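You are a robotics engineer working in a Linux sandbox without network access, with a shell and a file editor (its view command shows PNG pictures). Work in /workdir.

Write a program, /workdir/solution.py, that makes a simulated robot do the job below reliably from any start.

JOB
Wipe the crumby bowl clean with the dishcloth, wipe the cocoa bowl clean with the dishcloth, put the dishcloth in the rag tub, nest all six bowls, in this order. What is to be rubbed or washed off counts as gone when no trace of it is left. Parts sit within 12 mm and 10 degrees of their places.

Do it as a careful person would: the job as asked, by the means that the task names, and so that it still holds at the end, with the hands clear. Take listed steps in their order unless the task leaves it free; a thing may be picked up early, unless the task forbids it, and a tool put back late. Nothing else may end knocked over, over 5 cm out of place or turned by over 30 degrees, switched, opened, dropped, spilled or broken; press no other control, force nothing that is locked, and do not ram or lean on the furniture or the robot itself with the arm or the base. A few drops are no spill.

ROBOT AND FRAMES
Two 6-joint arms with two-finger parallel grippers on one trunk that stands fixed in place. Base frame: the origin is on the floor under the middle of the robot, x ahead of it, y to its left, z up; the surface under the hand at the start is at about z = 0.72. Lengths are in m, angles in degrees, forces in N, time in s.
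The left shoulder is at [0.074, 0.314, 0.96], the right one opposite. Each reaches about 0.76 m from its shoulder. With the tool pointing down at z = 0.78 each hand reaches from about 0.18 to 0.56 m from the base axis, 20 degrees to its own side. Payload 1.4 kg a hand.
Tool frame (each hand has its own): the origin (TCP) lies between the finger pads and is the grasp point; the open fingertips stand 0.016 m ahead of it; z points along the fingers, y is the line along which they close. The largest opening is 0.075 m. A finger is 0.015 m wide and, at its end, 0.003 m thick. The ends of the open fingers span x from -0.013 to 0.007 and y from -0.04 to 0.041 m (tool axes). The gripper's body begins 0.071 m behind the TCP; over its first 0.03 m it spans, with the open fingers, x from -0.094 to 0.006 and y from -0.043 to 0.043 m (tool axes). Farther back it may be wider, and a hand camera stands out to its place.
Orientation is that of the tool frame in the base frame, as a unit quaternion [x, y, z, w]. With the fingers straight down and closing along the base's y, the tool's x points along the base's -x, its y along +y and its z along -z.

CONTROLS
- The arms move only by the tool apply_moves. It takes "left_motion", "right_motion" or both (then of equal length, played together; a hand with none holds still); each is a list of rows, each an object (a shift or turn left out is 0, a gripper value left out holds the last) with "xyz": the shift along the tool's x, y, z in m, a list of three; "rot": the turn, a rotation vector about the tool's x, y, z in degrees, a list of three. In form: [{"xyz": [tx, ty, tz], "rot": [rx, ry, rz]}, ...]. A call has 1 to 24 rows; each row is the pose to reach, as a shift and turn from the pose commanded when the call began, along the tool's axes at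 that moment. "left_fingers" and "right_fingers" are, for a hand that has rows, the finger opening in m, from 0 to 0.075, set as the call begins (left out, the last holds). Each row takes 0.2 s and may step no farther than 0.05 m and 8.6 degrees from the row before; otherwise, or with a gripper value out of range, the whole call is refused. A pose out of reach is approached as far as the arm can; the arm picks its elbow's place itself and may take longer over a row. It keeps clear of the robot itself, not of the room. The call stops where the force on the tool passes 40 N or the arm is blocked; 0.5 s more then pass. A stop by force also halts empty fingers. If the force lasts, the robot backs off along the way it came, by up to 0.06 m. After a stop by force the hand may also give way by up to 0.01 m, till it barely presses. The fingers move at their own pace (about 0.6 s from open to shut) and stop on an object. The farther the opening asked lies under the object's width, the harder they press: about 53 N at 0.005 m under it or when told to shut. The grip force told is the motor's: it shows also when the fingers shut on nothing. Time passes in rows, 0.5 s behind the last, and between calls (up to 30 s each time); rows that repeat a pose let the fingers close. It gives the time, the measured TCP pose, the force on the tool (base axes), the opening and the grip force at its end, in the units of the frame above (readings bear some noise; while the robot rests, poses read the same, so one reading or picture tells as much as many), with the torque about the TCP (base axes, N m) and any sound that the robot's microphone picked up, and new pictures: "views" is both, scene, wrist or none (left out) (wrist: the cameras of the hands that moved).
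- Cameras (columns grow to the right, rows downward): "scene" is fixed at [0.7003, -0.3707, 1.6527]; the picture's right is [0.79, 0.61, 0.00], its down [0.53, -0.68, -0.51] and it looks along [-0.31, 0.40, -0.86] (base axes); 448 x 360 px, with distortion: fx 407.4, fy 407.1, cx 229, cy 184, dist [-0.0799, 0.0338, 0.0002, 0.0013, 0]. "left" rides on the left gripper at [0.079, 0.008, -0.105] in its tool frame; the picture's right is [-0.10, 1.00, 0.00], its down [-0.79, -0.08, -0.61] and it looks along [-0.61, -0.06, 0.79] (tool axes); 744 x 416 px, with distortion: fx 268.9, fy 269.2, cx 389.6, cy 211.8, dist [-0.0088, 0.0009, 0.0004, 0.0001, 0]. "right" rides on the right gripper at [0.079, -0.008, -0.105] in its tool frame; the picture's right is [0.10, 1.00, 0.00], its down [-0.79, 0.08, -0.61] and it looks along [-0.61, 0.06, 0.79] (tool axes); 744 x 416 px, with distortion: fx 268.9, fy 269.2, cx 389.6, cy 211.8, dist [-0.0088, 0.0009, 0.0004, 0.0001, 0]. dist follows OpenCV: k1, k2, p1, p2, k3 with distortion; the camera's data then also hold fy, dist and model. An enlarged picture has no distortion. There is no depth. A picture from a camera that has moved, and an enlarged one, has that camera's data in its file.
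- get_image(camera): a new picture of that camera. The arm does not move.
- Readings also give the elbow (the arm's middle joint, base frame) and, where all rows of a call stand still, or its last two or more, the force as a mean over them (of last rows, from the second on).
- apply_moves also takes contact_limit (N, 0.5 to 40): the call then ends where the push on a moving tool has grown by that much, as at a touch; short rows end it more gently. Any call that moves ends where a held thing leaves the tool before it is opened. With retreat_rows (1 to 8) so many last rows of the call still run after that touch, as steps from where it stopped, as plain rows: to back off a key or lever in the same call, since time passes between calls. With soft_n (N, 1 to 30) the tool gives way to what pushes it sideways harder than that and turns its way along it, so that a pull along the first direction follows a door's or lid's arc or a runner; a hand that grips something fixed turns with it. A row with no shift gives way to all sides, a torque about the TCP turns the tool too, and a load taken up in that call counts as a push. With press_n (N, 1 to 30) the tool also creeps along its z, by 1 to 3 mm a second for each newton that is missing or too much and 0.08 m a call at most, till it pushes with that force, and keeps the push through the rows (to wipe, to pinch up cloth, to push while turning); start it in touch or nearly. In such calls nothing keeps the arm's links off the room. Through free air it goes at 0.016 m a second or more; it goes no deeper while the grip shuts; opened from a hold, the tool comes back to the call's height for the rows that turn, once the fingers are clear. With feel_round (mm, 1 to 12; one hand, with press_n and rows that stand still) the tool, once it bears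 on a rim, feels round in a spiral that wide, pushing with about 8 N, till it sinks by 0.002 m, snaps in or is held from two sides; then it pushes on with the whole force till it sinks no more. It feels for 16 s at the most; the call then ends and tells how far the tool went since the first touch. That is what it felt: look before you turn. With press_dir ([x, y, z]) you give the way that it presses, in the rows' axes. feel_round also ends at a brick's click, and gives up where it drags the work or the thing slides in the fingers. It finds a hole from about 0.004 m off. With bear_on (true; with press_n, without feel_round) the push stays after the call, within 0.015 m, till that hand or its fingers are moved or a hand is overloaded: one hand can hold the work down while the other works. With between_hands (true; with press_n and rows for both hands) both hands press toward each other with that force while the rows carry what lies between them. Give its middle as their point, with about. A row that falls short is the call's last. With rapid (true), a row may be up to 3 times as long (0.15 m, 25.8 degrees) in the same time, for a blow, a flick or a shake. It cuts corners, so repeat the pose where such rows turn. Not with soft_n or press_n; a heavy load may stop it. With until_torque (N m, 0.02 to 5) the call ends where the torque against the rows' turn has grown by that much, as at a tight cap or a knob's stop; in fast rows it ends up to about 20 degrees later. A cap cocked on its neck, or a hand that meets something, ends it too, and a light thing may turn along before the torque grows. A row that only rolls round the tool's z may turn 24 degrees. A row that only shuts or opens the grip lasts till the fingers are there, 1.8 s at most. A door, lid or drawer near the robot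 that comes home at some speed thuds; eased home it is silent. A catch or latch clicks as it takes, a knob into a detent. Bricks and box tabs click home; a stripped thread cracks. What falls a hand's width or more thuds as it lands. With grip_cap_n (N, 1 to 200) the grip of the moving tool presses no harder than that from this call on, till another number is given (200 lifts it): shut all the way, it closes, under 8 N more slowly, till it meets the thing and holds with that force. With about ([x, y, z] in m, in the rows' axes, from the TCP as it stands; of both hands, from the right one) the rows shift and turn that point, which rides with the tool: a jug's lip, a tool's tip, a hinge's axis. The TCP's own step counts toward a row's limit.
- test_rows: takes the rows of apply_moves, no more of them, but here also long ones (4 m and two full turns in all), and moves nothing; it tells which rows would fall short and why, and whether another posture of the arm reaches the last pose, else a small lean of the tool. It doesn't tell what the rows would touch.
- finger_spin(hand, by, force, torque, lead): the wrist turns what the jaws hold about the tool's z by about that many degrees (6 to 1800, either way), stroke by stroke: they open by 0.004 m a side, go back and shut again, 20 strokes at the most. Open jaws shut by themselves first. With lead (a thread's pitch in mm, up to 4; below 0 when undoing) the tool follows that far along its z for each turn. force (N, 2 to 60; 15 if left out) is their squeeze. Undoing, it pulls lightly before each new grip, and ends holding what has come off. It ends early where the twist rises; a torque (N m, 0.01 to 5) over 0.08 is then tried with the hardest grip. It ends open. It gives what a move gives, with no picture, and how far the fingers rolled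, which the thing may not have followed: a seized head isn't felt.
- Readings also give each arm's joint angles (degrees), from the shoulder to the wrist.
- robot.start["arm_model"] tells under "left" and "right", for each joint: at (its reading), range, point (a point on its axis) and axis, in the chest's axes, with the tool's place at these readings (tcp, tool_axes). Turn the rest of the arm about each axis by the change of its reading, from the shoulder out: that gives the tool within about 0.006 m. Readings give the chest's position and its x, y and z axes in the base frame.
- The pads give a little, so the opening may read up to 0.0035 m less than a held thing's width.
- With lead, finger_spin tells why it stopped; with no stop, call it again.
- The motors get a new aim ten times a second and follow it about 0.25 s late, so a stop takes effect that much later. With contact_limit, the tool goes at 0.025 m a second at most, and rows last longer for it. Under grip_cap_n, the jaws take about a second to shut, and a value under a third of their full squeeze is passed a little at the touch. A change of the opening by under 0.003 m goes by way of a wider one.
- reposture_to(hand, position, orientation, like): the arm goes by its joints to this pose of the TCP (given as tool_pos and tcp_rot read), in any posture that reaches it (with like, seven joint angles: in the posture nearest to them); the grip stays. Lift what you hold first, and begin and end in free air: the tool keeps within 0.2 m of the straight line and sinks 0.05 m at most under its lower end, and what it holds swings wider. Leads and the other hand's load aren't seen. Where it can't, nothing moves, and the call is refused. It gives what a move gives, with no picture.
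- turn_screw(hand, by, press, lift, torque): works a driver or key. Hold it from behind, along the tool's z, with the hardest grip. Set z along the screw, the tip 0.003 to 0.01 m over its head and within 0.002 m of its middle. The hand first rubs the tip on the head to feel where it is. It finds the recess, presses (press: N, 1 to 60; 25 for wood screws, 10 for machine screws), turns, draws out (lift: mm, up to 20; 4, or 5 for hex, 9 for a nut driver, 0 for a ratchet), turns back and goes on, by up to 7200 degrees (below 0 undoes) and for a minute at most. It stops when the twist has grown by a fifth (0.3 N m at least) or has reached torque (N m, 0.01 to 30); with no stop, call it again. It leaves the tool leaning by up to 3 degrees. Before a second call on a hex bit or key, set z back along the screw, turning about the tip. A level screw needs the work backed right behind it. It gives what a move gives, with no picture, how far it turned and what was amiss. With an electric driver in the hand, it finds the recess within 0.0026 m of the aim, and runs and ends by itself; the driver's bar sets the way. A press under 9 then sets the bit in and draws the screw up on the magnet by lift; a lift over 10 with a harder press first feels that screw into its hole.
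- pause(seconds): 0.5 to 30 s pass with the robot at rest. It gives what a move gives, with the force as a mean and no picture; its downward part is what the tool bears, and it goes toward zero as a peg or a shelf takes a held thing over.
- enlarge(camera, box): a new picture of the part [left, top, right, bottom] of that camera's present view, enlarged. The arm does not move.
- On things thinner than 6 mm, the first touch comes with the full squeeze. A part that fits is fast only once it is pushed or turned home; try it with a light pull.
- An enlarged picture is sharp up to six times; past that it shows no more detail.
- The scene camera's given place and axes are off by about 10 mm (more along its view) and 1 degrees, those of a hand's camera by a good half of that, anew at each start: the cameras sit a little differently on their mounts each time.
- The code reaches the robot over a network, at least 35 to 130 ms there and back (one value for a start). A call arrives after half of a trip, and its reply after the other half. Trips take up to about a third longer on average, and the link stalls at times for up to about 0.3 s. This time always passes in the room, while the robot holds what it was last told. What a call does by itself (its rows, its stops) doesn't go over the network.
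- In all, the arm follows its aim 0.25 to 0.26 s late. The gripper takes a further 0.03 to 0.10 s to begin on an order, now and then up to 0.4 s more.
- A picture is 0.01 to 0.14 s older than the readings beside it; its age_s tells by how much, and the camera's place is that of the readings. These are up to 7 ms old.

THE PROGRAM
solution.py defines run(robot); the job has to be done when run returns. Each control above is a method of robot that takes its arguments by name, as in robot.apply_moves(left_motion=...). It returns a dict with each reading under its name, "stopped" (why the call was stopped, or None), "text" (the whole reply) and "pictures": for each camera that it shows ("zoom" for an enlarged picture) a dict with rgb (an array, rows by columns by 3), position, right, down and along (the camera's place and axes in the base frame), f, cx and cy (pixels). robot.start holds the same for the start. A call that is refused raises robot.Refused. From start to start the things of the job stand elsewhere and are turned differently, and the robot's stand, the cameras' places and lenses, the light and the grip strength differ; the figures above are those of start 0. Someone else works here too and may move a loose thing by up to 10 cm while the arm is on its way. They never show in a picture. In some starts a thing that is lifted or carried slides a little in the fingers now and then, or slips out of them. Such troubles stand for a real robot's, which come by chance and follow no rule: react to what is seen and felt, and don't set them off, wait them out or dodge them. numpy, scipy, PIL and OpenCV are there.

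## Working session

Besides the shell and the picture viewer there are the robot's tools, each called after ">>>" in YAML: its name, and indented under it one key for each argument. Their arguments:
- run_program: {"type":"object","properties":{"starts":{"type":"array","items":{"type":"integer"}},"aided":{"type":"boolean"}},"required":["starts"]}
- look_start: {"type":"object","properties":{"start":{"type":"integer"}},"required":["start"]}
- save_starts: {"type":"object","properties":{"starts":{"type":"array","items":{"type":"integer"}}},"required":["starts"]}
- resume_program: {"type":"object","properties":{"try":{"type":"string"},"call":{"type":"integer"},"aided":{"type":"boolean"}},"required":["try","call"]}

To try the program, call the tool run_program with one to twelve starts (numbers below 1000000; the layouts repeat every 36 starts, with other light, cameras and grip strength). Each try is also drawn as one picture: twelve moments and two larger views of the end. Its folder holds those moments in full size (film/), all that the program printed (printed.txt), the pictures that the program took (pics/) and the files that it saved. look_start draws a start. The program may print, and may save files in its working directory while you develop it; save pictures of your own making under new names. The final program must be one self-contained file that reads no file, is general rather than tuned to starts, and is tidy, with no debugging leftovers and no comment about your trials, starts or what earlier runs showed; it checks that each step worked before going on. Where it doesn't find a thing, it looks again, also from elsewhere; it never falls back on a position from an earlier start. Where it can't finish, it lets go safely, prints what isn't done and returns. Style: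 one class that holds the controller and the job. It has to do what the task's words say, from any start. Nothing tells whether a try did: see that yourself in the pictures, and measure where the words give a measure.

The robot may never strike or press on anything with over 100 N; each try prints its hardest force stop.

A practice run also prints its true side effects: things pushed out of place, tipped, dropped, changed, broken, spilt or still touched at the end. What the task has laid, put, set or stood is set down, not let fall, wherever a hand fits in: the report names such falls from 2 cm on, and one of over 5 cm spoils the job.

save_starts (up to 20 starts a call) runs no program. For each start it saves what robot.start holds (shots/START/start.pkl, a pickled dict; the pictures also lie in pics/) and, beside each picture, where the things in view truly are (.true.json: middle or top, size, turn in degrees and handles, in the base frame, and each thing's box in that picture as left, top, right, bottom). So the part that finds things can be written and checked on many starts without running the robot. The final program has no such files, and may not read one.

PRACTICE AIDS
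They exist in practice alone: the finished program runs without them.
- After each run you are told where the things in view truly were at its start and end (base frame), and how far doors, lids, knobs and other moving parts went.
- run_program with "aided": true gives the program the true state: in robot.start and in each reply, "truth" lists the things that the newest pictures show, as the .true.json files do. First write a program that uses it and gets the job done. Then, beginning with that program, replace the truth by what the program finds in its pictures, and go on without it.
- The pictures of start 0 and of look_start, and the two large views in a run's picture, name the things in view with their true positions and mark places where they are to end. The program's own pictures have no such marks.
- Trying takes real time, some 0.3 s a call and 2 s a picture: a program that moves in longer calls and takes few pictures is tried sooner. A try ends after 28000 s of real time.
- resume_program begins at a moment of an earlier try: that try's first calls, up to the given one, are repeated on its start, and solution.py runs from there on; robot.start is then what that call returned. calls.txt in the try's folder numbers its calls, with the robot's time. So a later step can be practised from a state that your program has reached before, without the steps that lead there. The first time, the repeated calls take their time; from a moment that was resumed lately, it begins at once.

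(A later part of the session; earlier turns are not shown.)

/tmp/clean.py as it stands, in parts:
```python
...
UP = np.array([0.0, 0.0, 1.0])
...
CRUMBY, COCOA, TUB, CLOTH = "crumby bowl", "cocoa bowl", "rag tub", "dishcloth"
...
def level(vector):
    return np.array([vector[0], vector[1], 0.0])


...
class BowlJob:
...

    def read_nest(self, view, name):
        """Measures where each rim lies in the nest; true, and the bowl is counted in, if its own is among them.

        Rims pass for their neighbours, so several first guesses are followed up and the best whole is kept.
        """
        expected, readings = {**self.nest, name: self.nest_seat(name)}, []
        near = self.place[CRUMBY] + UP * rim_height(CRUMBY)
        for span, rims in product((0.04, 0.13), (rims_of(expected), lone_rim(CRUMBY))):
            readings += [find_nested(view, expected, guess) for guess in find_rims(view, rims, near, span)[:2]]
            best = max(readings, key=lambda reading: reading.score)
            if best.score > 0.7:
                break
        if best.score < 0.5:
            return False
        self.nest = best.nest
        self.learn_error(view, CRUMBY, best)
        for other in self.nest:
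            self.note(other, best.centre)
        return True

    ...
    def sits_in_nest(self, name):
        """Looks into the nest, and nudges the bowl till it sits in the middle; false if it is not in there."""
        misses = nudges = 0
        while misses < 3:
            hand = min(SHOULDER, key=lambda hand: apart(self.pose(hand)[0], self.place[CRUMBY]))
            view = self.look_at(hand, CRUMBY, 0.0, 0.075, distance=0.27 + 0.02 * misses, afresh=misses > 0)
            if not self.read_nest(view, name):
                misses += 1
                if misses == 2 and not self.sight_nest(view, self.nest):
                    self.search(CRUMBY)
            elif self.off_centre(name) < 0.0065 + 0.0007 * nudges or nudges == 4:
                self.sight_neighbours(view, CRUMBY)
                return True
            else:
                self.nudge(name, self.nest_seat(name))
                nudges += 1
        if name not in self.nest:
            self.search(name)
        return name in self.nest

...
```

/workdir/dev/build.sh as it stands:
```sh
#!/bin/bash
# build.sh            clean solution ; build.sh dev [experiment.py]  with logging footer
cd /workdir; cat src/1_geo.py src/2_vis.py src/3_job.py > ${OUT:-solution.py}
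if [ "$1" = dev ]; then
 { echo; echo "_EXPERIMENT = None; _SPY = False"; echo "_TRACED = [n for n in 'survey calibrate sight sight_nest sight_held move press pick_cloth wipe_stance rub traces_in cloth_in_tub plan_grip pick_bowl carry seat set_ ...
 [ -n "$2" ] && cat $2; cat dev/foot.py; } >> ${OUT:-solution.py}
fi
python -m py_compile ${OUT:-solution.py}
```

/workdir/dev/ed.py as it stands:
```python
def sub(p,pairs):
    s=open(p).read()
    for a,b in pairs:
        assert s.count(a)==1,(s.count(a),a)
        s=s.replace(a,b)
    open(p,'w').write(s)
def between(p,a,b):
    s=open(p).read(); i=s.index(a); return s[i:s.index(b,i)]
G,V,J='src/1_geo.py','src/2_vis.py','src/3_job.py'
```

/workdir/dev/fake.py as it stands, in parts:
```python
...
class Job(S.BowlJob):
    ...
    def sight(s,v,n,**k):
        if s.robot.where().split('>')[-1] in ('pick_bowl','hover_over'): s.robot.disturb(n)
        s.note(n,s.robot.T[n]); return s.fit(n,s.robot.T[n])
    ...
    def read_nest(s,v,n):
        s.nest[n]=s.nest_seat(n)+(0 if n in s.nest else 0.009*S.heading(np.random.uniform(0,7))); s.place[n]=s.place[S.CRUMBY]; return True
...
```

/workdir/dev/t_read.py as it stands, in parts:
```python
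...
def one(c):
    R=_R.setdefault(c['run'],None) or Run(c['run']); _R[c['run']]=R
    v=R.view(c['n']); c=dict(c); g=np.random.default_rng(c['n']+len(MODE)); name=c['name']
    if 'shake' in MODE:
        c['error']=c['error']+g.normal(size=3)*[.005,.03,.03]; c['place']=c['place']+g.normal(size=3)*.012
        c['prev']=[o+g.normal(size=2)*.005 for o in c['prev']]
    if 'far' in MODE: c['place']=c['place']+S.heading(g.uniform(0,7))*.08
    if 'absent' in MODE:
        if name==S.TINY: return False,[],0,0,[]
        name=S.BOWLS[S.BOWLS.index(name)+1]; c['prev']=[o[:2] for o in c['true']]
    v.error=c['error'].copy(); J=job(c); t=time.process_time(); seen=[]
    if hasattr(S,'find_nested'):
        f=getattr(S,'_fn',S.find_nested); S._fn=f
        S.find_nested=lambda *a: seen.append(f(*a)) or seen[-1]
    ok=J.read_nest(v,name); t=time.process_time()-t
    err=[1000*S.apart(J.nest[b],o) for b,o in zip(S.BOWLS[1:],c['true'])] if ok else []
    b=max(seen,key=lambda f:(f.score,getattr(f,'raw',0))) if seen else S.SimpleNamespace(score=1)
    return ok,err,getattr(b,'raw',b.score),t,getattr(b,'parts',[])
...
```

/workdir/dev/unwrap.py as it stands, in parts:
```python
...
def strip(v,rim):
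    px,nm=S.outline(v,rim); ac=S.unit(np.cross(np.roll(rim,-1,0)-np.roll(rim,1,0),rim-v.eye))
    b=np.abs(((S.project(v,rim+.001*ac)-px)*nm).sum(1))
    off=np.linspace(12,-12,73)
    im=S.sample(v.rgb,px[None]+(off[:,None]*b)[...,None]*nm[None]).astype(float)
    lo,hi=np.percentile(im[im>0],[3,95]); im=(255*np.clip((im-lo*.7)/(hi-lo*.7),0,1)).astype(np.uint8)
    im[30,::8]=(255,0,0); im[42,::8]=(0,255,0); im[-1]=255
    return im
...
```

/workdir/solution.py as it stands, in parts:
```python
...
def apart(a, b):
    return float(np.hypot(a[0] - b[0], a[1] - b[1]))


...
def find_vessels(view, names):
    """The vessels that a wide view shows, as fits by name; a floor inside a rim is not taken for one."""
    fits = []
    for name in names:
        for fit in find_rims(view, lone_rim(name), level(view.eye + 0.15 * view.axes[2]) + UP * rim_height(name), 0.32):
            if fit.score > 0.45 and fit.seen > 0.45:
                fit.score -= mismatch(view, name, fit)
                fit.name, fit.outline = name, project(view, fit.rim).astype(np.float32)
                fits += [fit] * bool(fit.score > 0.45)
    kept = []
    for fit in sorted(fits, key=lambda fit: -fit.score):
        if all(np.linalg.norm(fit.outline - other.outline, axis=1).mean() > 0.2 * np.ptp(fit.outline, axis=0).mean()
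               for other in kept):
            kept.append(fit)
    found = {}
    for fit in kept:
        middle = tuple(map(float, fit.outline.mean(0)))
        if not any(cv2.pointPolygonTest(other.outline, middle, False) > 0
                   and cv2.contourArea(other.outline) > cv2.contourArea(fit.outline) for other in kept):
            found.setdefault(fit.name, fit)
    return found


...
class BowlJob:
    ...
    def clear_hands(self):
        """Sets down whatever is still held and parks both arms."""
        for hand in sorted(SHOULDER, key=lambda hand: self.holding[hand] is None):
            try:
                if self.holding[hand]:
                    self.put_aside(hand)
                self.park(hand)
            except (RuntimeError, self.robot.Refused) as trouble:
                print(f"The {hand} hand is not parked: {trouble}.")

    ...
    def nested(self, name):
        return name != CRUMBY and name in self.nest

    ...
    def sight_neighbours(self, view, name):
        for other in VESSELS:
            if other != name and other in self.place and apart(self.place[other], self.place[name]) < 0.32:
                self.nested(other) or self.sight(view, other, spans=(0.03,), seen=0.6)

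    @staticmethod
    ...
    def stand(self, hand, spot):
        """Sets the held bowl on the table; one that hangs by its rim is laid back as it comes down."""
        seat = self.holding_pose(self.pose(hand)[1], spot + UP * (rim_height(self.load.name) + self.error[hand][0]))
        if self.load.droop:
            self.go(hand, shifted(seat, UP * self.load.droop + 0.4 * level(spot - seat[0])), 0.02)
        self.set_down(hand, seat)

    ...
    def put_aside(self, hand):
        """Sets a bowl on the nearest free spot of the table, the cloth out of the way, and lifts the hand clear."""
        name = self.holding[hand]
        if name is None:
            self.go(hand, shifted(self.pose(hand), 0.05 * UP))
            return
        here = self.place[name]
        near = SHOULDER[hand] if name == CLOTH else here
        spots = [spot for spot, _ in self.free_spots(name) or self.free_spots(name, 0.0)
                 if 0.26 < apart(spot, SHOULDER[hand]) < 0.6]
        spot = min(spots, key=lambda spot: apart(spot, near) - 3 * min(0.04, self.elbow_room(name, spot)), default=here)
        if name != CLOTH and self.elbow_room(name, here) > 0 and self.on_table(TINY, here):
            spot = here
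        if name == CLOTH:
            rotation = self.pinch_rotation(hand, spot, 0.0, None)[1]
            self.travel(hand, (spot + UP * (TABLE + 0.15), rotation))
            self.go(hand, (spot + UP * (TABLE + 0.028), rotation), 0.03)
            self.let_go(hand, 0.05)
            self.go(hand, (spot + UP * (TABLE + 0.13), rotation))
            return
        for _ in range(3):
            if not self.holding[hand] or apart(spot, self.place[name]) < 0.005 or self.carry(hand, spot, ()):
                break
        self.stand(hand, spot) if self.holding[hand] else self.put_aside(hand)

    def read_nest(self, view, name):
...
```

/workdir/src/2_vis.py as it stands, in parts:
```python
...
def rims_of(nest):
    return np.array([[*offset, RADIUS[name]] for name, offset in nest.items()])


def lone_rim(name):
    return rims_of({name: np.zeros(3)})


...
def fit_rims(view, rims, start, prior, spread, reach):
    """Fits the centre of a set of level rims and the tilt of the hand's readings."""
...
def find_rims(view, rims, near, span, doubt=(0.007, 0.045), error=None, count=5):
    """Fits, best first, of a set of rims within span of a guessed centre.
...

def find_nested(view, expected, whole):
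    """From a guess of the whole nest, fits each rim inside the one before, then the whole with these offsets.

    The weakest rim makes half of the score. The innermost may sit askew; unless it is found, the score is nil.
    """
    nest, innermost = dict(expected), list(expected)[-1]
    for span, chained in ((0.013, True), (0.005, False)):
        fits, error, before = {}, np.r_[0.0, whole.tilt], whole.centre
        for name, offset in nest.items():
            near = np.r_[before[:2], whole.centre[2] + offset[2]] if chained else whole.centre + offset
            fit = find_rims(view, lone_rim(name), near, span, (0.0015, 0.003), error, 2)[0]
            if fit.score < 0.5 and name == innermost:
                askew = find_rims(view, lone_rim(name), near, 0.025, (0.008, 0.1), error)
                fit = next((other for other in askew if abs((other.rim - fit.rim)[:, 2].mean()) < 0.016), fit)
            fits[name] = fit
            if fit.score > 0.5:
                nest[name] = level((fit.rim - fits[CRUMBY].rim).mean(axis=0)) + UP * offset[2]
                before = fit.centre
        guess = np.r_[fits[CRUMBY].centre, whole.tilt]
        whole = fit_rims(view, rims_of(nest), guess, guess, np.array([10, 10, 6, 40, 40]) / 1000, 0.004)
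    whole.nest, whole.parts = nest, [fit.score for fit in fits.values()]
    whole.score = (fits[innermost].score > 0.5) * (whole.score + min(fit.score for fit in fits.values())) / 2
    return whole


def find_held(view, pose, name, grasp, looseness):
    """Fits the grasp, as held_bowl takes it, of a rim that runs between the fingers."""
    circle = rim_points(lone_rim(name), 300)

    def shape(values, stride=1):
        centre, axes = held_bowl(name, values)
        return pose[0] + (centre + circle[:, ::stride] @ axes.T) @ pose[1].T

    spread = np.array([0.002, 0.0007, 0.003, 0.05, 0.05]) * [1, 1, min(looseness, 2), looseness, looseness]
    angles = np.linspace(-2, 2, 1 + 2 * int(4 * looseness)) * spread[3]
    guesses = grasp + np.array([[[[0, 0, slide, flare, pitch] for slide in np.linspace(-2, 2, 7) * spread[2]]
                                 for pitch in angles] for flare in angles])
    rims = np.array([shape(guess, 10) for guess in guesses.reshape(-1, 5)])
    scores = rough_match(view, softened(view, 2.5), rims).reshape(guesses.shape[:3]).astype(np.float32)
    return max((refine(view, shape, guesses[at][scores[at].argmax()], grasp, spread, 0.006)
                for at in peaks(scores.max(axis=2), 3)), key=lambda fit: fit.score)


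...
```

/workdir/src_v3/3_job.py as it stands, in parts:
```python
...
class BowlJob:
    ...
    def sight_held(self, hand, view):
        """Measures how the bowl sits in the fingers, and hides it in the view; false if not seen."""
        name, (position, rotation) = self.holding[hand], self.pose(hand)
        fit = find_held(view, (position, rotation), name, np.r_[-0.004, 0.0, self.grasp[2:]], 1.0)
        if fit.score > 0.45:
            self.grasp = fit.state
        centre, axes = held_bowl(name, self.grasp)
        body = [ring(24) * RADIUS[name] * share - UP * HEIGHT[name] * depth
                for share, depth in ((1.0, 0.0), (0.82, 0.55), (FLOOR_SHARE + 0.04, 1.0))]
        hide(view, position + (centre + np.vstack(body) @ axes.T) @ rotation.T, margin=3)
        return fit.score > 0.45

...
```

```bash
cd /workdir && PYTHONPATH=dev python - <<'E'
from ed import *
sub(V,[("((0.013, True), (0.005, False))","((0.013, True), (0.013, True), (0.005, False))"),("(fits[innermost].score > 0.5)","(fits[innermost].score > 0.55)")])
E
export OMP_NUM_THREADS=1; for m in "" shake shake2 far; do MODE=$m python dev/t_read.py; done
PYTHONPATH=dev python - <<'E'
from ed import *
sub(V,[("((0.013, True), (0.013, True), (0.005, False))","((0.013, True), (0.013, True))")])
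E
echo; for m in "" shake shake2 far; do MODE=$m python dev/t_read.py; done
```

```text
031_start218 167 large prep bowl True [ 0.5 18.5] 0.64 [0.69 0.72 0.81] [2, 5]
031_start218 181 large prep bowl True [4.9 5.1] 0.62 [0.69 0.66 0.6 ] [2, 5]
031_start74 156 large prep bowl True [4.1 5.4] 0.71 [0.69 0.93 0.78] [0, 3]
 95 ok 95 err pct [ 2.4  4.   4.6 18.5] score [0.62 0.69 0.71 0.8 ] cpu 1.04
030_start146 140 cocoa bowl False [] 0.0 [0.7  0.37] [0]
031_start218 167 large prep bowl True [3. 4.] 0.6 [0.5  0.85 0.81] [2, 5]
031_start218 181 large prep bowl True [4.2 5. ] 0.58 [0.7  0.5  0.61] [2, 5]
031_start74 156 large prep bowl True [4.  5.4] 0.69 [0.65 0.94 0.8 ] [0, 3]
shake 95 ok 94 err pct [2.4 4.  4.3 5.4] score [0.58 0.65 0.7  0.79] cpu 1.18
031_start218 181 large prep bowl True [4.8 5.1] 0.63 [0.7  0.61 0.61] [2, 5]
shake2 95 ok 95 err pct [2.4 3.9 4.3 5.1] score [0.62 0.68 0.71 0.8 ] cpu 1.09
031_start218 181 large prep bowl True [4.8 5. ] 0.62 [0.7  0.59 0.61] [2, 5]
031_start218 260 small prep bowl True [1.6 2.8 9.6 7.7] 0.65 [0.77 0.75 0.74 0.74 0.6 ] [0, 0, 0, 0]
far 95 ok 95 err pct [2.4 3.8 4.4 9.6] score [0.61 0.68 0.71 0.79] cpu 1.9

031_start218 170 large prep bowl True [3.7 5. ] 0.58 [0.46 0.82 0.82] [2, 5]
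031_start218 181 large prep bowl True [4.8 5.3] 0.62 [0.69 0.68 0.6 ] [2, 5]
 95 ok 95 err pct [2.3 3.9 4.2 5.3] score [0.58 0.69 0.71 0.8 ] cpu 0.78
030_start146 140 cocoa bowl False [] 0.0 [0.68 0.41] [0]
031_start170 87 cocoa bowl True [3.6] 0.57 [0.64 0.57] [0]
031_start20 137 large prep bowl True [ 0.4 16.2] 0.61 [0.64 0.66 0.59] [0, 0]
shake 95 ok 94 err pct [ 2.5  4.   4.5 16.2] score [0.57 0.65 0.7  0.79] cpu 0.93
031_start218 181 large prep bowl True [4.6 5. ] 0.64 [0.69 0.67 0.61] [2, 5]
031_start218 306 tiny prep bowl True [5.1 3.6 3.9 4.4 4.5] 0.74 [0.67 0.68 0.66 0.74 0.83 0.84] [0, 0, 0, 0, 0]
shake2 95 ok 95 err pct [2.3 4.  4.3 5.1] score [0.62 0.69 0.71 0.78] cpu 0.78
031_start218 170 large prep bowl True [3.5 4.5] 0.6 [0.48 0.82 0.84] [2, 5]
031_start218 181 large prep bowl True [5.  4.9] 0.59 [0.7  0.54 0.61] [2, 5]
031_start218 215 medium prep bowl True [ 1.4 11.9  7.3] 0.63 [0.75 0.76 0.71 0.62] [0, 0, 0]
031_start218 260 small prep bowl True [2.  4.3 7.4 8.3] 0.65 [0.78 0.78 0.67 0.65 0.64] [0, 0, 0, 0]
far 95 ok 95 err pct [ 2.4  3.8  4.6 11.9] score [0.59 0.66 0.7  0.78] cpu 1.58
```

```bash
cd /workdir && PYTHONPATH=dev python - <<'E'
from ed import *
s=open(V).read()
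a=s.index("def find_nested("); b=s.index("def find_held(view")
new='''def find_nested(view, expected, whole):
    """From a guess of the whole nest, fits each rim inside the one before, then the whole with these offsets.

    The weakest rim makes half of the score. The innermost may sit askew; unless it is found, the score is nil.
    """
    nest, innermost = dict(expected), list(expected)[-1]
    for _ in range(2):
        fits, error, before = {}, np.r_[0.0, whole.tilt], whole.centre
        for name, offset in nest.items():
            near = np.r_[before[:2], whole.centre[2] + offset[2]]
            fit = find_rims(view, lone_rim(name), near, 0.013, (0.0015, 0.003), error, 2)[0]
            if fit.score < 0.55 and name == innermost:
                askew = find_rims(view, lone_rim(name), near, 0.025, (0.008, 0.1), error)
                fit = next((other for other in askew if abs((other.rim - fit.rim)[:, 2].mean()) < 0.016), fit)
            fits[name] = fit
            if fit.score > 0.5:
                nest[name], before = level((fit.rim - fits[CRUMBY].rim).mean(axis=0)) + UP * offset[2], fit.centre
        guess = np.r_[fits[CRUMBY].centre, whole.tilt]
        whole = fit_rims(view, rims_of(nest), guess, guess, np.array([10, 10, 6, 40, 40]) / 1000, 0.004)
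    whole.nest = nest
    whole.score = (fits[innermost].score >= 0.55) * (whole.score + min(fit.score for fit in fits.values())) / 2
    return whole


'''
open(V,'w').write(s[:a]+new+s[b:])
sub(J,[("def read_nest(self, view, name):","def read_nest(self, view, name, least):"),
("        if best.score < 0.5:\n            return False\n        self.nest = best.nest","        if best.score < least:\n            return False\n        self.nest = best.nest"),
("if not self.read_nest(view, name):","if not self.read_nest(view, name, 0.67 - 0.08 * misses):"),
('''"""Looks into the nest, and nudges the bowl till it sits in the middle; false if it is not in there."""''',
'''"""Looks into the nest, and nudges the bowl till it sits in the middle; false if it is not in there.

        A doubtful reading is believed only once a look from another side was no better.
        """''')])
E
sed -i 's/J.read_nest(v,name)/J.read_nest(v,name,0.67)/' dev/t_read.py
export OMP_NUM_THREADS=1; for m in "" shake absent; do MODE=$m python dev/t_read.py; done; grep -n "rims_of\|read_nest" dev/fake.py src/*.py
```

```text
031_start218 167 large prep bowl False [] 0.64 [] [2, 5]
031_start218 170 large prep bowl False [] 0.58 [] [2, 5]
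031_start218 181 large prep bowl False [] 0.62 [] [2, 5]
 95 ok 92 err pct [2.3 3.8 4.1 4.5] score [0.68 0.7  0.72 0.8 ] cpu 0.8
030_start146 140 cocoa bowl False [] 0.0 [] [0]
031_start170 87 cocoa bowl False [] 0.57 [] [0]
031_start20 137 large prep bowl False [] 0.61 [] [0, 0]
031_start218 158 large prep bowl False [] 0.65 [] [0, 2]
031_start218 167 large prep bowl False [] 0.63 [] [2, 5]
031_start218 170 large prep bowl False [] 0.62 [] [2, 5]
031_start218 181 large prep bowl False [] 0.63 [] [2, 5]
031_start243 147 cocoa bowl False [] 0.66 [] [0]
shake 95 ok 87 err pct [2.4 3.8 4.3 4.5] score [0.68 0.71 0.72 0.8 ] cpu 1.02
absent 95 ok 0 err pct [0. 0. 0. 0.] score [0. 0. 0. 0.] cpu 3.82
dev/fake.py:69:    def read_nest(s,v,n):
src/2_vis.py:114:def rims_of(nest):
src/2_vis.py:119:    return rims_of({name: np.zeros(3)})
src/2_vis.py:251:        whole = fit_rims(view, rims_of(nest), guess, guess, np.array([10, 10, 6, 40, 40]) / 1000, 0.004)
src/3_job.py:341:            fit = find_rims(view, rims_of(nest), self.place[CRUMBY] + UP * rim_height(CRUMBY), span)[0]
src/3_job.py:936:            fit = fit_rims(view, rims_of(self.nest), guess, guess, np.array([4, 4, 2, 8, 8]) / 1000, 0.005)
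src/3_job.py:996:    def read_nest(self, view, name, least):
src/3_job.py:1003:        for span, rims in product((0.04, 0.13), (rims_of(expected), lone_rim(CRUMBY))):
src/3_job.py:1075:            if not self.read_nest(view, name, 0.67 - 0.08 * misses):
```

```bash
cd /workdir && sed -i 's/def read_nest(s,v,n):/def read_nest(s,v,n,least):/' dev/fake.py && export OMP_NUM_THREADS=1 && time python dev/fake.py 0 2 8 17 1003 1020 2>&1 | tail -12; dev/build.sh dev && cp -r src src_v11; awk 'length>120' src/*.py
```

```text
0 cpu4 t253/49 n168 p66 free3.2  gap20  w20 Lr w0 Lr tub26/0.020 l0 l0 r0 n l0 n l0 n l0 n l0 n 
2 cpu5 t274/50 n172 p66 free6.0  gap24  w20 Lr w0 Lr tub50/0.044 l0 r0 l0 r0 r0 n l0 n l20 n l0 n r0 n 
8 cpu7 t321/49 n212 p78 free6.0  gap20  l0 larg->[0.56 0.32] l0 tiny->[0.39 0.26] l0 crum->[0.49 0.1 ] w20 Lr w0 Lr tub44/0.032 l0 l0 l0 l0 r0 n l0 n l20 n l0 n l0 n 
17 cpu5 t286/50 n184 p69 free6.0  gap8  w0 Lr w0 Lr tub18/0.020 r0 N r0 N r0 n l0 n l0 n l0 n r0 n 
1003 cpu6 t293/50 n186 p71 free4.9  gap21  w0 Lr w0 Lr tub18/0.020 l0 l0 l0 N l0 r0 [coco moved [ 0.33 -0.17]] r0 n l0 [crum moved [ 0.39 -0.02]] n l0 n l0 [crum moved [0.45 0.03]] n l0 n 
1020 cpu6 t331/59 n202 p76 free6.0  gap20  [crum moved [0.52 0.1 ]] l0 crum->[0.49 0.08] w20 Lr w0 Lr tub26/0.020 l0 l0 r0 n l0 n l0 [medi moved [0.6  0.31]] l0 [medi moved [0.54 0.35]] l0 n l0 n l0 n 
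real	0m34.441s
user	0m34.085s
sys	0m0.059s
```

>>> run_program:
  starts: [218,74,172,173,174,175,176,177,178,179,180,181]
  aided: true

```text
start 218: the program ran to its end; ended at 332 s after 240 calls; force stops 0; side effects: none; picture: runs/032_start218/film.png
truly, at the start (base frame, m): dishcloth middle [0.415, -0.398, 0.725]; crumby bowl middle [0.563, -0.01, 0.75], turned -90.0 degrees; cocoa bowl middle [0.421, -0.231, 0.747], turned -93.0 degrees; rag tub top [0.736, -0.295, 0.724], turned -72.0 degrees; prep bowl middle [0.445, 0.186, 0.745], turned -93.0 degrees; prep bowl middle [0.8, 0.214, 0.743], turned -128.0 degrees; prep bowl middle [0.442, 0.38, 0.74], turned -35.0 degrees; prep bowl middle [0.379, 0.024, 0.738], turned -81.0 degrees
truly, at the end (base frame, m): dishcloth middle [0.744, -0.296, 0.735]; crumby bowl middle [0.575, -0.031, 0.75], turned -48.0 degrees; cocoa bowl middle [0.573, -0.032, 0.749], turned -88.0 degrees; rag tub top [0.736, -0.295, 0.724], turned -72.0 degrees; prep bowl middle [0.577, -0.029, 0.749], turned -91.0 degrees; prep bowl middle [0.574, -0.029, 0.749], turned -129.0 degrees; prep bowl middle [0.574, -0.031, 0.749], turned -53.0 degrees; prep bowl middle [0.578, -0.031, 0.749], turned -90.0 degrees
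truly, parts that move: pastry box lid flap turns from 90 (shut) to 0 (open) degrees: 0 at the start, 0 to 0 on the way, 0 at the end; pastry box left lid wing turns from 90 (shut) to 0 (open) degrees: 0 at the start, 0 to 0 on the way, 0 at the end; pastry box lid turns from 90 (shut) to 0 (open) degrees: 0 at the start, 0 to 0 on the way, 0 at the end; pastry box right lid wing turns from 90 (shut) to 0 (open) degrees: 0 at the start, 0 to 0 on the way, 0 at the end
All steps are done.

start 74: the program ran to its end; ended at 333 s after 233 calls; force stops 0; side effects: none; picture: runs/032_start74/film.png
truly, at the start (base frame, m): dishcloth middle [0.415, -0.398, 0.725]; crumby bowl middle [0.563, -0.01, 0.75], turned -90.0 degrees; cocoa bowl middle [0.421, -0.231, 0.747], turned -93.0 degrees; rag tub top [0.736, -0.295, 0.724], turned -72.0 degrees; prep bowl middle [0.445, 0.186, 0.745], turned -93.0 degrees; prep bowl middle [0.8, 0.214, 0.743], turned -128.0 degrees; prep bowl middle [0.442, 0.38, 0.74], turned -35.0 degrees; prep bowl middle [0.379, 0.024, 0.738], turned -81.0 degrees
truly, at the end (base frame, m): dishcloth middle [0.741, -0.293, 0.737]; crumby bowl middle [0.583, -0.025, 0.75], turned -57.0 degrees; cocoa bowl middle [0.586, -0.022, 0.749], turned -76.0 degrees; rag tub top [0.736, -0.295, 0.724], turned -72.0 degrees; prep bowl middle [0.583, -0.026, 0.749], turned -95.0 degrees; prep bowl middle [0.583, -0.025, 0.749], turned -132.0 degrees; prep bowl middle [0.586, -0.029, 0.749], turned -104.0 degrees; prep bowl middle [0.584, -0.024, 0.749], turned -81.0 degrees
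truly, parts that move: pastry box lid flap turns from 90 (shut) to 0 (open) degrees: 0 at the start, 0 to 0 on the way, 0 at the end; pastry box left lid wing turns from 90 (shut) to 0 (open) degrees: 0 at the start, 0 to 0 on the way, 0 at the end; pastry box lid turns from 90 (shut) to 0 (open) degrees: 0 at the start, 0 to 0 on the way, 0 at the end; pastry box right lid wing turns from 90 (shut) to 0 (open) degrees: 0 at the start, 0 to 0 on the way, 0 at the end
All steps are done.

start 172: the program ran to its end; ended at 295 s after 212 calls; force stops 0; side effects: none; picture: runs/032_start172/film.png
truly, at the start (base frame, m): dishcloth middle [0.415, -0.398, 0.725]; crumby bowl middle [0.563, -0.01, 0.75], turned -90.0 degrees; cocoa bowl middle [0.426, -0.22, 0.747], turned -91.0 degrees; rag tub top [0.648, -0.264, 0.724], turned -53.0 degrees; prep bowl middle [0.405, 0.211, 0.745], turned -87.0 degrees; prep bowl middle [0.702, 0.217, 0.743], turned 70.0 degrees; prep bowl middle [0.375, 0.385, 0.74], turned -164.0 degrees; prep bowl middle [0.366, -0.056, 0.738], turned -77.0 degrees; rag tub middle [0.648, -0.264, 0.758], turned -53.0 degrees
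truly, at the end (base frame, m): dishcloth middle [0.652, -0.26, 0.735]; crumby bowl middle [0.563, -0.041, 0.75], turned -87.0 degrees; cocoa bowl middle [0.562, -0.039, 0.749], turned -86.0 degrees; rag tub top [0.648, -0.264, 0.724], turned -53.0 degrees; prep bowl middle [0.564, -0.04, 0.749], turned -123.0 degrees; prep bowl middle [0.562, -0.044, 0.749], turned 63.0 degrees; prep bowl middle [0.563, -0.044, 0.749], turned 131.0 degrees; prep bowl middle [0.568, -0.043, 0.749], turned -76.0 degrees
truly, parts that move: pastry box lid flap turns from 90 (shut) to 0 (open) degrees: 0 at the start, 0 to 0 on the way, 0 at the end; pastry box lid turns from 90 (shut) to 0 (open) degrees: 0 at the start, 0 to 0 on the way, 0 at the end; pastry box left lid wing turns from 90 (shut) to 0 (open) degrees: 0 at the start, 0 to 0 on the way, 0 at the end; pastry box right lid wing turns from 90 (shut) to 0 (open) degrees: 0 at the start, 0 to 0 on the way, 0 at the end
All steps are done.

start 173: the program ran to its end; ended at 296 s after 212 calls; force stops 0; side effects: none; picture: runs/032_start173/film.png
truly, at the start (base frame, m): dishcloth middle [0.365, -0.448, 0.725]; crumby bowl middle [0.513, -0.06, 0.75], turned -90.0 degrees; cocoa bowl middle [0.367, -0.277, 0.747], turned -89.0 degrees; rag tub top [0.616, -0.328, 0.724], turned -120.0 degrees; prep bowl middle [0.361, 0.147, 0.745], turned -83.0 degrees; prep bowl middle [0.613, 0.193, 0.743], turned -23.0 degrees; prep bowl middle [0.357, 0.336, 0.74], turned 156.0 degrees; prep bowl middle [0.306, -0.097, 0.738], turned -94.0 degrees; rag tub middle [0.616, -0.328, 0.758], turned -120.0 degrees; empty tray trolley middle [0.55, 0.77, 0.937], turned 0.0 degrees
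truly, at the end (base frame, m): dishcloth middle [0.619, -0.329, 0.737]; crumby bowl middle [0.513, -0.06, 0.75], turned -90.0 degrees; cocoa bowl middle [0.514, -0.055, 0.749], turned -91.0 degrees; rag tub top [0.616, -0.328, 0.724], turned -120.0 degrees; prep bowl middle [0.51, -0.055, 0.749], turned -85.0 degrees; prep bowl middle [0.507, -0.059, 0.749], turned -24.0 degrees; prep bowl middle [0.51, -0.061, 0.749], turned 96.0 degrees; prep bowl middle [0.512, -0.056, 0.749], turned -114.0 degrees
truly, parts that move: pastry box lid flap turns from 90 (shut) to 0 (open) degrees: 0 at the start, 0 to 0 on the way, 0 at the end; pastry box left lid wing turns from 90 (shut) to 0 (open) degrees: 0 at the start, 0 to 0 on the way, 0 at the end; pastry box lid turns from 90 (shut) to 0 (open) degrees: 0 at the start, 0 to 0 on the way, 0 at the end; pastry box right lid wing turns from 90 (shut) to 0 (open) degrees: 0 at the start, 0 to 0 on the way, 0 at the end
All steps are done.

start 174: the program ran to its end; ended at 309 s after 216 calls; force stops 0; side effects: none; picture: runs/032_start174/film.png
truly, at the start (base frame, m): dishcloth middle [0.365, -0.348, 0.725]; crumby bowl middle [0.513, 0.04, 0.75], turned -90.0 degrees; cocoa bowl middle [0.368, -0.177, 0.747], turned -96.0 degrees; rag tub top [0.618, -0.185, 0.724], turned -63.0 degrees; prep bowl middle [0.36, 0.239, 0.745], turned -93.0 degrees; prep bowl middle [0.638, 0.307, 0.743], turned -122.0 degrees; prep bowl middle [0.367, 0.425, 0.74], turned -165.0 degrees; prep bowl middle [0.325, 0.073, 0.738], turned -64.0 degrees; rag tub middle [0.618, -0.185, 0.758], turned -63.0 degrees
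truly, at the end (base frame, m): dishcloth middle [0.614, -0.185, 0.738]; crumby bowl middle [0.529, 0.027, 0.75], turned -56.0 degrees; cocoa bowl middle [0.527, 0.03, 0.749], turned -91.0 degrees; rag tub top [0.618, -0.185, 0.724], turned -63.0 degrees; prep bowl middle [0.526, 0.033, 0.749], turned -90.0 degrees; prep bowl middle [0.527, 0.03, 0.749], turned -118.0 degrees; prep bowl middle [0.531, 0.032, 0.749], turned 136.0 degrees; prep bowl middle [0.53, 0.027, 0.749], turned -63.0 degrees
truly, parts that move: pastry box lid flap turns from 90 (shut) to 0 (open) degrees: 0 at the start, 0 to 0 on the way, 0 at the end; pastry box left lid wing turns from 90 (shut) to 0 (open) degrees: 0 at the start, 0 to 0 on the way, 0 at the end; pastry box lid turns from 90 (shut) to 0 (open) degrees: 0 at the start, 0 to 0 on the way, 0 at the end; pastry box right lid wing turns from 90 (shut) to 0 (open) degrees: 0 at the start, 0 to 0 on the way, 0 at the end
All steps are done.

start 175: the program ran to its end; ended at 279 s after 212 calls; force stops 0; side effects: none; picture: runs/032_start175/film.png
truly, at the start (base frame, m): dishcloth middle [0.265, -0.348, 0.725]; crumby bowl middle [0.413, 0.04, 0.75], turned -90.0 degrees; cocoa bowl middle [0.269, -0.183, 0.747], turned -92.0 degrees; rag tub top [0.509, -0.25, 0.724], turned -108.0 degrees; prep bowl middle [0.269, 0.245, 0.745], turned -87.0 degrees; prep bowl middle [0.474, 0.261, 0.743], turned -95.0 degrees; prep bowl middle [0.267, 0.433, 0.74], turned 147.0 degrees; prep bowl middle [0.209, 0.036, 0.738], turned -82.0 degrees; rag tub middle [0.509, -0.25, 0.758], turned -108.0 degrees
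truly, at the end (base frame, m): dishcloth middle [0.509, -0.246, 0.736]; crumby bowl middle [0.43, 0.026, 0.75], turned -89.0 degrees; cocoa bowl middle [0.433, 0.03, 0.749], turned -93.0 degrees; rag tub top [0.509, -0.25, 0.724], turned -108.0 degrees; prep bowl middle [0.428, 0.028, 0.749], turned -72.0 degrees; prep bowl middle [0.424, 0.025, 0.749], turned -98.0 degrees; prep bowl middle [0.428, 0.027, 0.749], turned 70.0 degrees; prep bowl middle [0.429, 0.024, 0.749], turned -48.0 degrees; rag tub middle [0.509, -0.25, 0.758], turned -108.0 degrees; pastry box lid flap middle [0.37, -0.641, 0.721], turned to 0.0 degrees (shut 90.0, open 0.0)
truly, parts that move: pastry box lid flap turns from 90 (shut) to 0 (open) degrees: 0 at the start, 0 to 0 on the way, 0 at the end; pastry box lid turns from 90 (shut) to 0 (open) degrees: 0 at the start, 0 to 0 on the way, 0 at the end; pastry box left lid wing turns from 90 (shut) to 0 (open) degrees: 0 at the start, 0 to 0 on the way, 0 at the end; pastry box right lid wing turns from 90 (shut) to 0 (open) degrees: 0 at the start, 0 to 0 on the way, 0 at the end
All steps are done.

start 176: the program ran to its end; ended at 298 s after 218 calls; force stops 0; side effects: none; picture: runs/032_start176/film.png
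truly, at the start (base frame, m): dishcloth middle [0.315, -0.398, 0.725]; crumby bowl middle [0.463, -0.01, 0.75], turned -90.0 degrees; cocoa bowl middle [0.332, -0.21, 0.747], turned -90.0 degrees; rag tub top [0.606, -0.314, 0.724], turned -55.0 degrees; prep bowl middle [0.318, 0.196, 0.745], turned -89.0 degrees; prep bowl middle [0.513, 0.196, 0.743], turned -86.0 degrees; prep bowl middle [0.351, 0.393, 0.74], turned 33.0 degrees; prep bowl middle [0.28, -0.041, 0.738], turned -88.0 degrees; rag tub middle [0.606, -0.314, 0.758], turned -55.0 degrees
truly, at the end (base frame, m): dishcloth middle [0.609, -0.315, 0.736]; crumby bowl middle [0.503, -0.032, 0.75], turned -85.0 degrees; cocoa bowl middle [0.504, -0.027, 0.749], turned -91.0 degrees; rag tub top [0.606, -0.314, 0.724], turned -55.0 degrees; prep bowl middle [0.504, -0.031, 0.749], turned -91.0 degrees; prep bowl middle [0.504, -0.033, 0.749], turned -86.0 degrees; prep bowl middle [0.507, -0.035, 0.749], turned -9.0 degrees; prep bowl middle [0.505, -0.031, 0.749], turned -128.0 degrees
truly, parts that move: pastry box lid flap turns from 90 (shut) to 0 (open) degrees: 0 at the start, 0 to 0 on the way, 0 at the end; pastry box lid turns from 90 (shut) to 0 (open) degrees: 0 at the start, 0 to 0 on the way, 0 at the end; pastry box right lid wing turns from 90 (shut) to 0 (open) degrees: 0 at the start, 0 to 0 on the way, 0 at the end; pastry box left lid wing turns from 90 (shut) to 0 (open) degrees: 0 at the start, 0 to 0 on the way, 0 at the end
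All steps are done.

start 177: the program ran to its end; ended at 272 s after 201 calls; force stops 0; side effects: none; picture: runs/032_start177/film.png
truly, at the start (base frame, m): dishcloth middle [0.365, -0.398, 0.725]; crumby bowl middle [0.513, -0.01, 0.75], turned -90.0 degrees; cocoa bowl middle [0.365, -0.217, 0.747], turned -89.0 degrees; rag tub top [0.636, -0.247, 0.724], turned -79.0 degrees; prep bowl middle [0.419, 0.222, 0.745], turned -71.0 degrees; prep bowl middle [0.709, 0.2, 0.743], turned -8.0 degrees; prep bowl middle [0.462, 0.398, 0.74], turned 178.0 degrees; prep bowl middle [0.32, -0.031, 0.738], turned -83.0 degrees; rag tub middle [0.636, -0.247, 0.758], turned -79.0 degrees
truly, at the end (base frame, m): dishcloth middle [0.638, -0.242, 0.74]; crumby bowl middle [0.512, -0.01, 0.75], turned -89.0 degrees; cocoa bowl middle [0.51, -0.006, 0.749], turned -104.0 degrees; rag tub top [0.636, -0.247, 0.724], turned -79.0 degrees; prep bowl middle [0.51, -0.007, 0.749], turned -92.0 degrees; prep bowl middle [0.51, -0.011, 0.749], turned -18.0 degrees; prep bowl middle [0.513, -0.012, 0.749], turned 147.0 degrees; prep bowl middle [0.516, -0.009, 0.749], turned -99.0 degrees
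truly, parts that move: pastry box lid flap turns from 90 (shut) to 0 (open) degrees: 0 at the start, 0 to 0 on the way, 0 at the end; pastry box left lid wing turns from 90 (shut) to 0 (open) degrees: 0 at the start, 0 to 0 on the way, 0 at the end; pastry box lid turns from 90 (shut) to 0 (open) degrees: 0 at the start, 0 to 0 on the way, 0 at the end; pastry box right lid wing turns from 90 (shut) to 0 (open) degrees: 0 at the start, 0 to 0 on the way, 0 at the end
All steps are done.

start 178: the program ran to its end; ended at 273 s after 201 calls; force stops 0; side effects: none; picture: runs/032_start178/film.png
truly, at the start (base frame, m): dishcloth middle [0.365, -0.398, 0.725]; crumby bowl middle [0.513, -0.01, 0.75], turned -90.0 degrees; cocoa bowl middle [0.382, -0.21, 0.747], turned -90.0 degrees; rag tub top [0.631, -0.296, 0.724], turned -83.0 degrees; prep bowl middle [0.358, 0.195, 0.745], turned -89.0 degrees; prep bowl middle [0.616, 0.206, 0.743], turned -84.0 degrees; prep bowl middle [0.385, 0.368, 0.74], turned -164.0 degrees; prep bowl middle [0.329, 0.014, 0.738], turned -55.0 degrees; rag tub middle [0.631, -0.296, 0.758], turned -83.0 degrees; empty tray trolley middle [0.55, 0.82, 0.937], turned 0.0 degrees
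truly, at the end (base frame, m): dishcloth middle [0.633, -0.294, 0.737]; crumby bowl middle [0.512, -0.01, 0.75], turned -89.0 degrees; cocoa bowl middle [0.514, -0.006, 0.749], turned -91.0 degrees; rag tub top [0.631, -0.296, 0.724], turned -83.0 degrees; prep bowl middle [0.516, -0.009, 0.749], turned -87.0 degrees; prep bowl middle [0.515, -0.01, 0.749], turned -83.0 degrees; prep bowl middle [0.515, -0.012, 0.749], turned 155.0 degrees; prep bowl middle [0.515, -0.014, 0.749], turned -61.0 degrees
truly, parts that move: pastry box lid flap turns from 90 (shut) to 0 (open) degrees: 0 at the start, 0 to 0 on the way, 0 at the end; pastry box lid turns from 90 (shut) to 0 (open) degrees: 0 at the start, 0 to 0 on the way, 0 at the end; pastry box left lid wing turns from 90 (shut) to 0 (open) degrees: 0 at the start, 0 to 0 on the way, 0 at the end; pastry box right lid wing turns from 90 (shut) to 0 (open) degrees: 0 at the start, 0 to 0 on the way, 0 at the end
All steps are done.

start 179: the program ran to its end; ended at 375 s after 271 calls; force stops 0; side effects: none; picture: runs/032_start179/film.png
truly, at the start (base frame, m): dishcloth middle [0.415, -0.298, 0.725]; crumby bowl middle [0.563, 0.09, 0.75], turned -90.0 degrees; cocoa bowl middle [0.417, -0.124, 0.747], turned -94.0 degrees; rag tub top [0.618, -0.16, 0.724], turned -90.0 degrees; prep bowl middle [0.416, 0.31, 0.745], turned -89.0 degrees; prep bowl middle [0.625, 0.387, 0.743], turned -113.0 degrees; prep bowl middle [0.418, 0.52, 0.74], turned -150.0 degrees; prep bowl middle [0.371, 0.092, 0.738], turned -110.0 degrees; rag tub middle [0.618, -0.16, 0.758], turned -90.0 degrees
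truly, at the end (base frame, m): dishcloth middle [0.62, -0.156, 0.737]; crumby bowl middle [0.48, 0.087, 0.75], turned -90.0 degrees; cocoa bowl middle [0.485, 0.087, 0.749], turned -91.0 degrees; rag tub top [0.618, -0.16, 0.724], turned -90.0 degrees; prep bowl middle [0.485, 0.087, 0.749], turned -85.0 degrees; prep bowl middle [0.483, 0.088, 0.749], turned -110.0 degrees; prep bowl middle [0.482, 0.087, 0.749], turned 146.0 degrees; prep bowl middle [0.485, 0.089, 0.749], turned -130.0 degrees
truly, parts that move: pastry box lid flap turns from 90 (shut) to 0 (open) degrees: 0 at the start, 0 to 0 on the way, 0 at the end; pastry box lid turns from 90 (shut) to 0 (open) degrees: 0 at the start, 0 to 0 on the way, 0 at the end; pastry box left lid wing turns from 90 (shut) to 0 (open) degrees: 0 at the start, 0 to 0 on the way, 0 at the end; pastry box right lid wing turns from 90 (shut) to 0 (open) degrees: 0 at the start, 0 to 0 on the way, 0 at the end
All steps are done.

start 180: the program ran to its end; ended at 296 s after 218 calls; force stops 0; side effects: none; picture: runs/032_start180/film.png
truly, at the start (base frame, m): dishcloth middle [0.315, -0.248, 0.725]; crumby bowl middle [0.463, 0.14, 0.75], turned -90.0 degrees; cocoa bowl middle [0.32, -0.067, 0.747], turned -93.0 degrees; rag tub top [0.597, -0.177, 0.724], turned -101.0 degrees; prep bowl middle [0.33, 0.384, 0.745], turned -85.0 degrees; prep bowl middle [0.529, 0.393, 0.743], turned -55.0 degrees; prep bowl middle [0.281, 0.559, 0.74], turned 157.0 degrees; prep bowl middle [0.293, 0.167, 0.738], turned -86.0 degrees; rag tub middle [0.597, -0.177, 0.758], turned -101.0 degrees
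truly, at the end (base frame, m): dishcloth middle [0.597, -0.176, 0.739]; crumby bowl middle [0.463, 0.138, 0.75], turned -89.0 degrees; cocoa bowl middle [0.464, 0.141, 0.749], turned -96.0 degrees; rag tub top [0.597, -0.177, 0.724], turned -101.0 degrees; prep bowl middle [0.465, 0.143, 0.749], turned -96.0 degrees; prep bowl middle [0.464, 0.138, 0.749], turned -47.0 degrees; prep bowl middle [0.468, 0.142, 0.749], turned 86.0 degrees; prep bowl middle [0.465, 0.138, 0.749], turned -82.0 degrees; pastry box lid flap middle [0.42, -0.541, 0.721], turned to 0.0 degrees (shut 90.0, open 0.0); pastry box left lid wing middle [0.329, -0.634, 0.721], turned to 0.0 degrees (shut 90.0, open 0.0); pastry box lid middle [0.42, -0.636, 0.721], turned to 0.0 degrees (shut 90.0, open 0.0)
truly, parts that move: pastry box lid flap turns from 90 (shut) to 0 (open) degrees: 0 at the start, 0 to 0 on the way, 0 at the end; pastry box left lid wing turns from 90 (shut) to 0 (open) degrees: 0 at the start, 0 to 0 on the way, 0 at the end; pastry box lid turns from 90 (shut) to 0 (open) degrees: 0 at the start, 0 to 0 on the way, 0 at the end; pastry box right lid wing turns from 90 (shut) to 0 (open) degrees: 0 at the start, 0 to 0 on the way, 0 at the end
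All steps are done.

start 181: the program ran to its end; ended at 298 s after 211 calls; force stops 0; side effects: none; picture: runs/032_start181/film.png
truly, at the start (base frame, m): dishcloth middle [0.415, -0.398, 0.725]; crumby bowl middle [0.563, -0.01, 0.75], turned -90.0 degrees; cocoa bowl middle [0.423, -0.229, 0.747], turned -86.0 degrees; rag tub top [0.745, -0.249, 0.724], turned -127.0 degrees; prep bowl middle [0.398, 0.196, 0.745], turned -93.0 degrees; prep bowl middle [0.603, 0.244, 0.743], turned 166.0 degrees; prep bowl middle [0.388, 0.411, 0.74], turned 35.0 degrees; prep bowl middle [0.367, -0.025, 0.738], turned -70.0 degrees
truly, at the end (base frame, m): dishcloth middle [0.749, -0.244, 0.736]; crumby bowl middle [0.563, -0.034, 0.75], turned -87.0 degrees; cocoa bowl middle [0.566, -0.034, 0.749], turned -82.0 degrees; prep bowl middle [0.562, -0.032, 0.749], turned -109.0 degrees; prep bowl middle [0.56, -0.031, 0.749], turned 172.0 degrees; prep bowl middle [0.562, -0.035, 0.749], turned -13.0 degrees; prep bowl middle [0.566, -0.037, 0.749], turned -91.0 degrees
truly, parts that move: pastry box lid flap turns from 90 (shut) to 0 (open) degrees: 0 at the start, 0 to 0 on the way, 0 at the end; pastry box lid turns from 90 (shut) to 0 (open) degrees: 0 at the start, 0 to 0 on the way, 0 at the end; pastry box left lid wing turns from 90 (shut) to 0 (open) degrees: 0 at the start, 0 to 0 on the way, 0 at the end; pastry box right lid wing turns from 90 (shut) to 0 (open) degrees: 0 at the start, 0 to 0 on the way, 0 at the end
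All steps are done.
```

```bash
cd /workdir; python - <<'E'
import re,glob,numpy as np
E=[];F=0;N=0
for f in sorted(glob.glob('runs/032_*/dbg.txt')):
    for l in open(f):
        if '!!' in l and 'held thing' not in l or 'SOUND' in l or ' search ' in l or 'put_aside' in l or 'relocate' in l: print(f[5:17],l[:160].strip())
        if ' nudge ' in l: N+=1
        if ' read_nest ' in l:
            if '-> False' in l: F+=1; print(f[5:17],l.strip()[:200]); continue
            a,b=l.split('TRUE'); got=[eval(x) for x in re.findall(r'\[.*?\]',a)]; tr=[eval(x)[:2] for x in re.findall(r'\[.*?\]',b)][1:]
            e=np.linalg.norm(np.array(got)-np.array(tr[:len(got)]),axis=1).max(); E.append(e)
            if e>5: print(f[5:17],l.strip()[:220])
print(len(E),F,N,np.percentile(E,[50,90,100]))
E
grep -h "^cpu" runs/032_*/dbg.txt | tr '\n' ' '
```

```text
032_start179 138-138 t211 read_nest cocoa bowl 0.670 -> False  TRUE [0.48, 0.087] [5, 0, -1]t0
032_start180 23-25 t46 relocate right crumby bowl -> None
032_start218 180-182 t264 relocate left small prep bowl -> None
71 1 14 [2.23606798 3.16227766 4.12310563]
cpu 28 cpu 28 cpu 28 cpu 25 cpu 24 cpu 27 cpu 23 cpu 31 cpu 23 cpu 29 cpu 33 cpu 30 
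```

```bash
cd /workdir && PYTHONPATH=dev python - <<'E'
from ed import *
sub(J,[('''            if other != name and other in self.place and apart(self.place[other], self.place[name]) < 0.32:
                self.nested(other) or self.sight(view, other, spans=(0.03,), seen=0.6)
''','''            if (other != name and other in self.place and not self.nested(other)
                    and apart(self.place[other], self.place[name]) < 0.32):
                self.sight(view, other, spans=(0.03,), seen=0.6)
'''),
('''        self.stand(hand, spot) if self.holding[hand] else self.put_aside(hand)
''','''        if self.holding[hand]:
            self.stand(hand, spot)
        else:
            self.put_aside(hand)
''')])
sub(V,[('''                fits += [fit] * bool(fit.score > 0.45)
''','''                if fit.score > 0.45:
                    fits.append(fit)
''')])
E
dev/build.sh && awk 'length>120' solution.py; python -m pyflakes solution.py 2>&1 | head; grep -n "open(\|pickle\|truth\|imwrite\|print(" solution.py; grep -n -i "trial\|start [0-9]\|run [0-9]\|debug\|todo" solution.py; python - <<'E'
import ast,re
src=open('/workdir/solution.py').read(); t=ast.parse(src)
names=[n.name for n in ast.walk(t) if isinstance(n,ast.FunctionDef)]+[x.id for n in t.body if isinstance(n,ast.Assign) for tg in n.targets for x in ast.walk(tg) if isinstance(x,ast.Name)]
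print('unused:',[n for n in names if len(re.findall(r'\b'+n+r'\b',src))<2])
E
OMP_NUM_THREADS=1 python dev/fake.py 5 1008 | cut -c1-120; rm -rf src_v11; cp -r src src_v11; cp solution.py dev/solution_033.py; md5sum solution.py; df -h /workdir | tail -1
```

```text
python3.13: No module named pyflakes
603:            print(f"Stopped: {trouble}.")
606:        print("Not done, or not seen to be done: " + "; ".join(left) + "." if left else "All steps are done.")
616:                print(f"The {hand} hand is not parked: {trouble}.")
345:    """Fits the five values from which shape makes rims, by trials that narrow down from within reach of start."""
358:            trials = np.vstack([best, (best[:, None] + width * steps).reshape(-1, 5)])
359:            columns = np.rint(4 * trials @ effect.T).clip(-52, 52).astype(np.int32) + 64
362:            order = np.argsort(0.003 * (((state + trials - prior) / spread) ** 2).sum(axis=1) - merit)
363:            best, fitness, width = trials[order[:keep]], merit[order[0]], 0.35 * blur
unused: ['__init__']
5 cpu4 t284/49 n179 p68 free5.5  gap20  w20 Lr w0 Lr tub18/0.020 l0 N l0 r0 n l0 n l0 n l0 n l0 n 
1008 cpu4 t304/58 n189 p73 free1.5  gap20  r0 crum->[0.47 0.12] [crum moved [0.53 0.07]] w20 Lr [coco moved [ 0.37 -0.07
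02c3581b710024eb2c463f0e3cb91f3b  solution.py
/dev/vda        252G  3.3G   78G   5% /
```

```bash
cd /workdir && sed -i 's/\btrials\b/guesses/g' src/2_vis.py && dev/build.sh && awk 'length>120' solution.py; grep -n "guesses" solution.py | cut -c1-130; OMP_NUM_THREADS=1 python dev/t_read.py | tail -1; rm -rf src_v11; cp -r src src_v11; cp solution.py dev/solution_033.py; md5sum solution.py
```

```text
345:    """Fits the five values from which shape makes rims, by guesses that narrow down from within reach of start."""
358:            guesses = np.vstack([best, (best[:, None] + width * steps).reshape(-1, 5)])
359:            columns = np.rint(4 * guesses @ effect.T).clip(-52, 52).astype(np.int32) + 64
362:            order = np.argsort(0.003 * (((state + guesses - prior) / spread) ** 2).sum(axis=1) - merit)
363:            best, fitness, width = guesses[order[:keep]], merit[order[0]], 0.35 * blur
462:    guesses = grasp + np.array([[[[0, 0, slide, flare, pitch] for slide in np.linspace(-2, 2, 7) * spread[2]]
464:    rims = np.array([shape(guess, 10) for guess in guesses.reshape(-1, 5)])
465:    scores = rough_match(view, softened(view, 2.5), rims).reshape(guesses.shape[:3]).astype(np.float32)
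466:    return max((refine(view, shape, guesses[at][scores[at].argmax()], grasp, spread, 0.006)
1567:        Rims pass for their neighbours, so several first guesses are followed up and the best whole is kept.
 95 ok 92 err pct [2.3 3.8 4.1 4.5] score [0.68 0.7  0.72 0.8 ] cpu 0.61
7551fec01e73500cfc148855f434e359  solution.py
```

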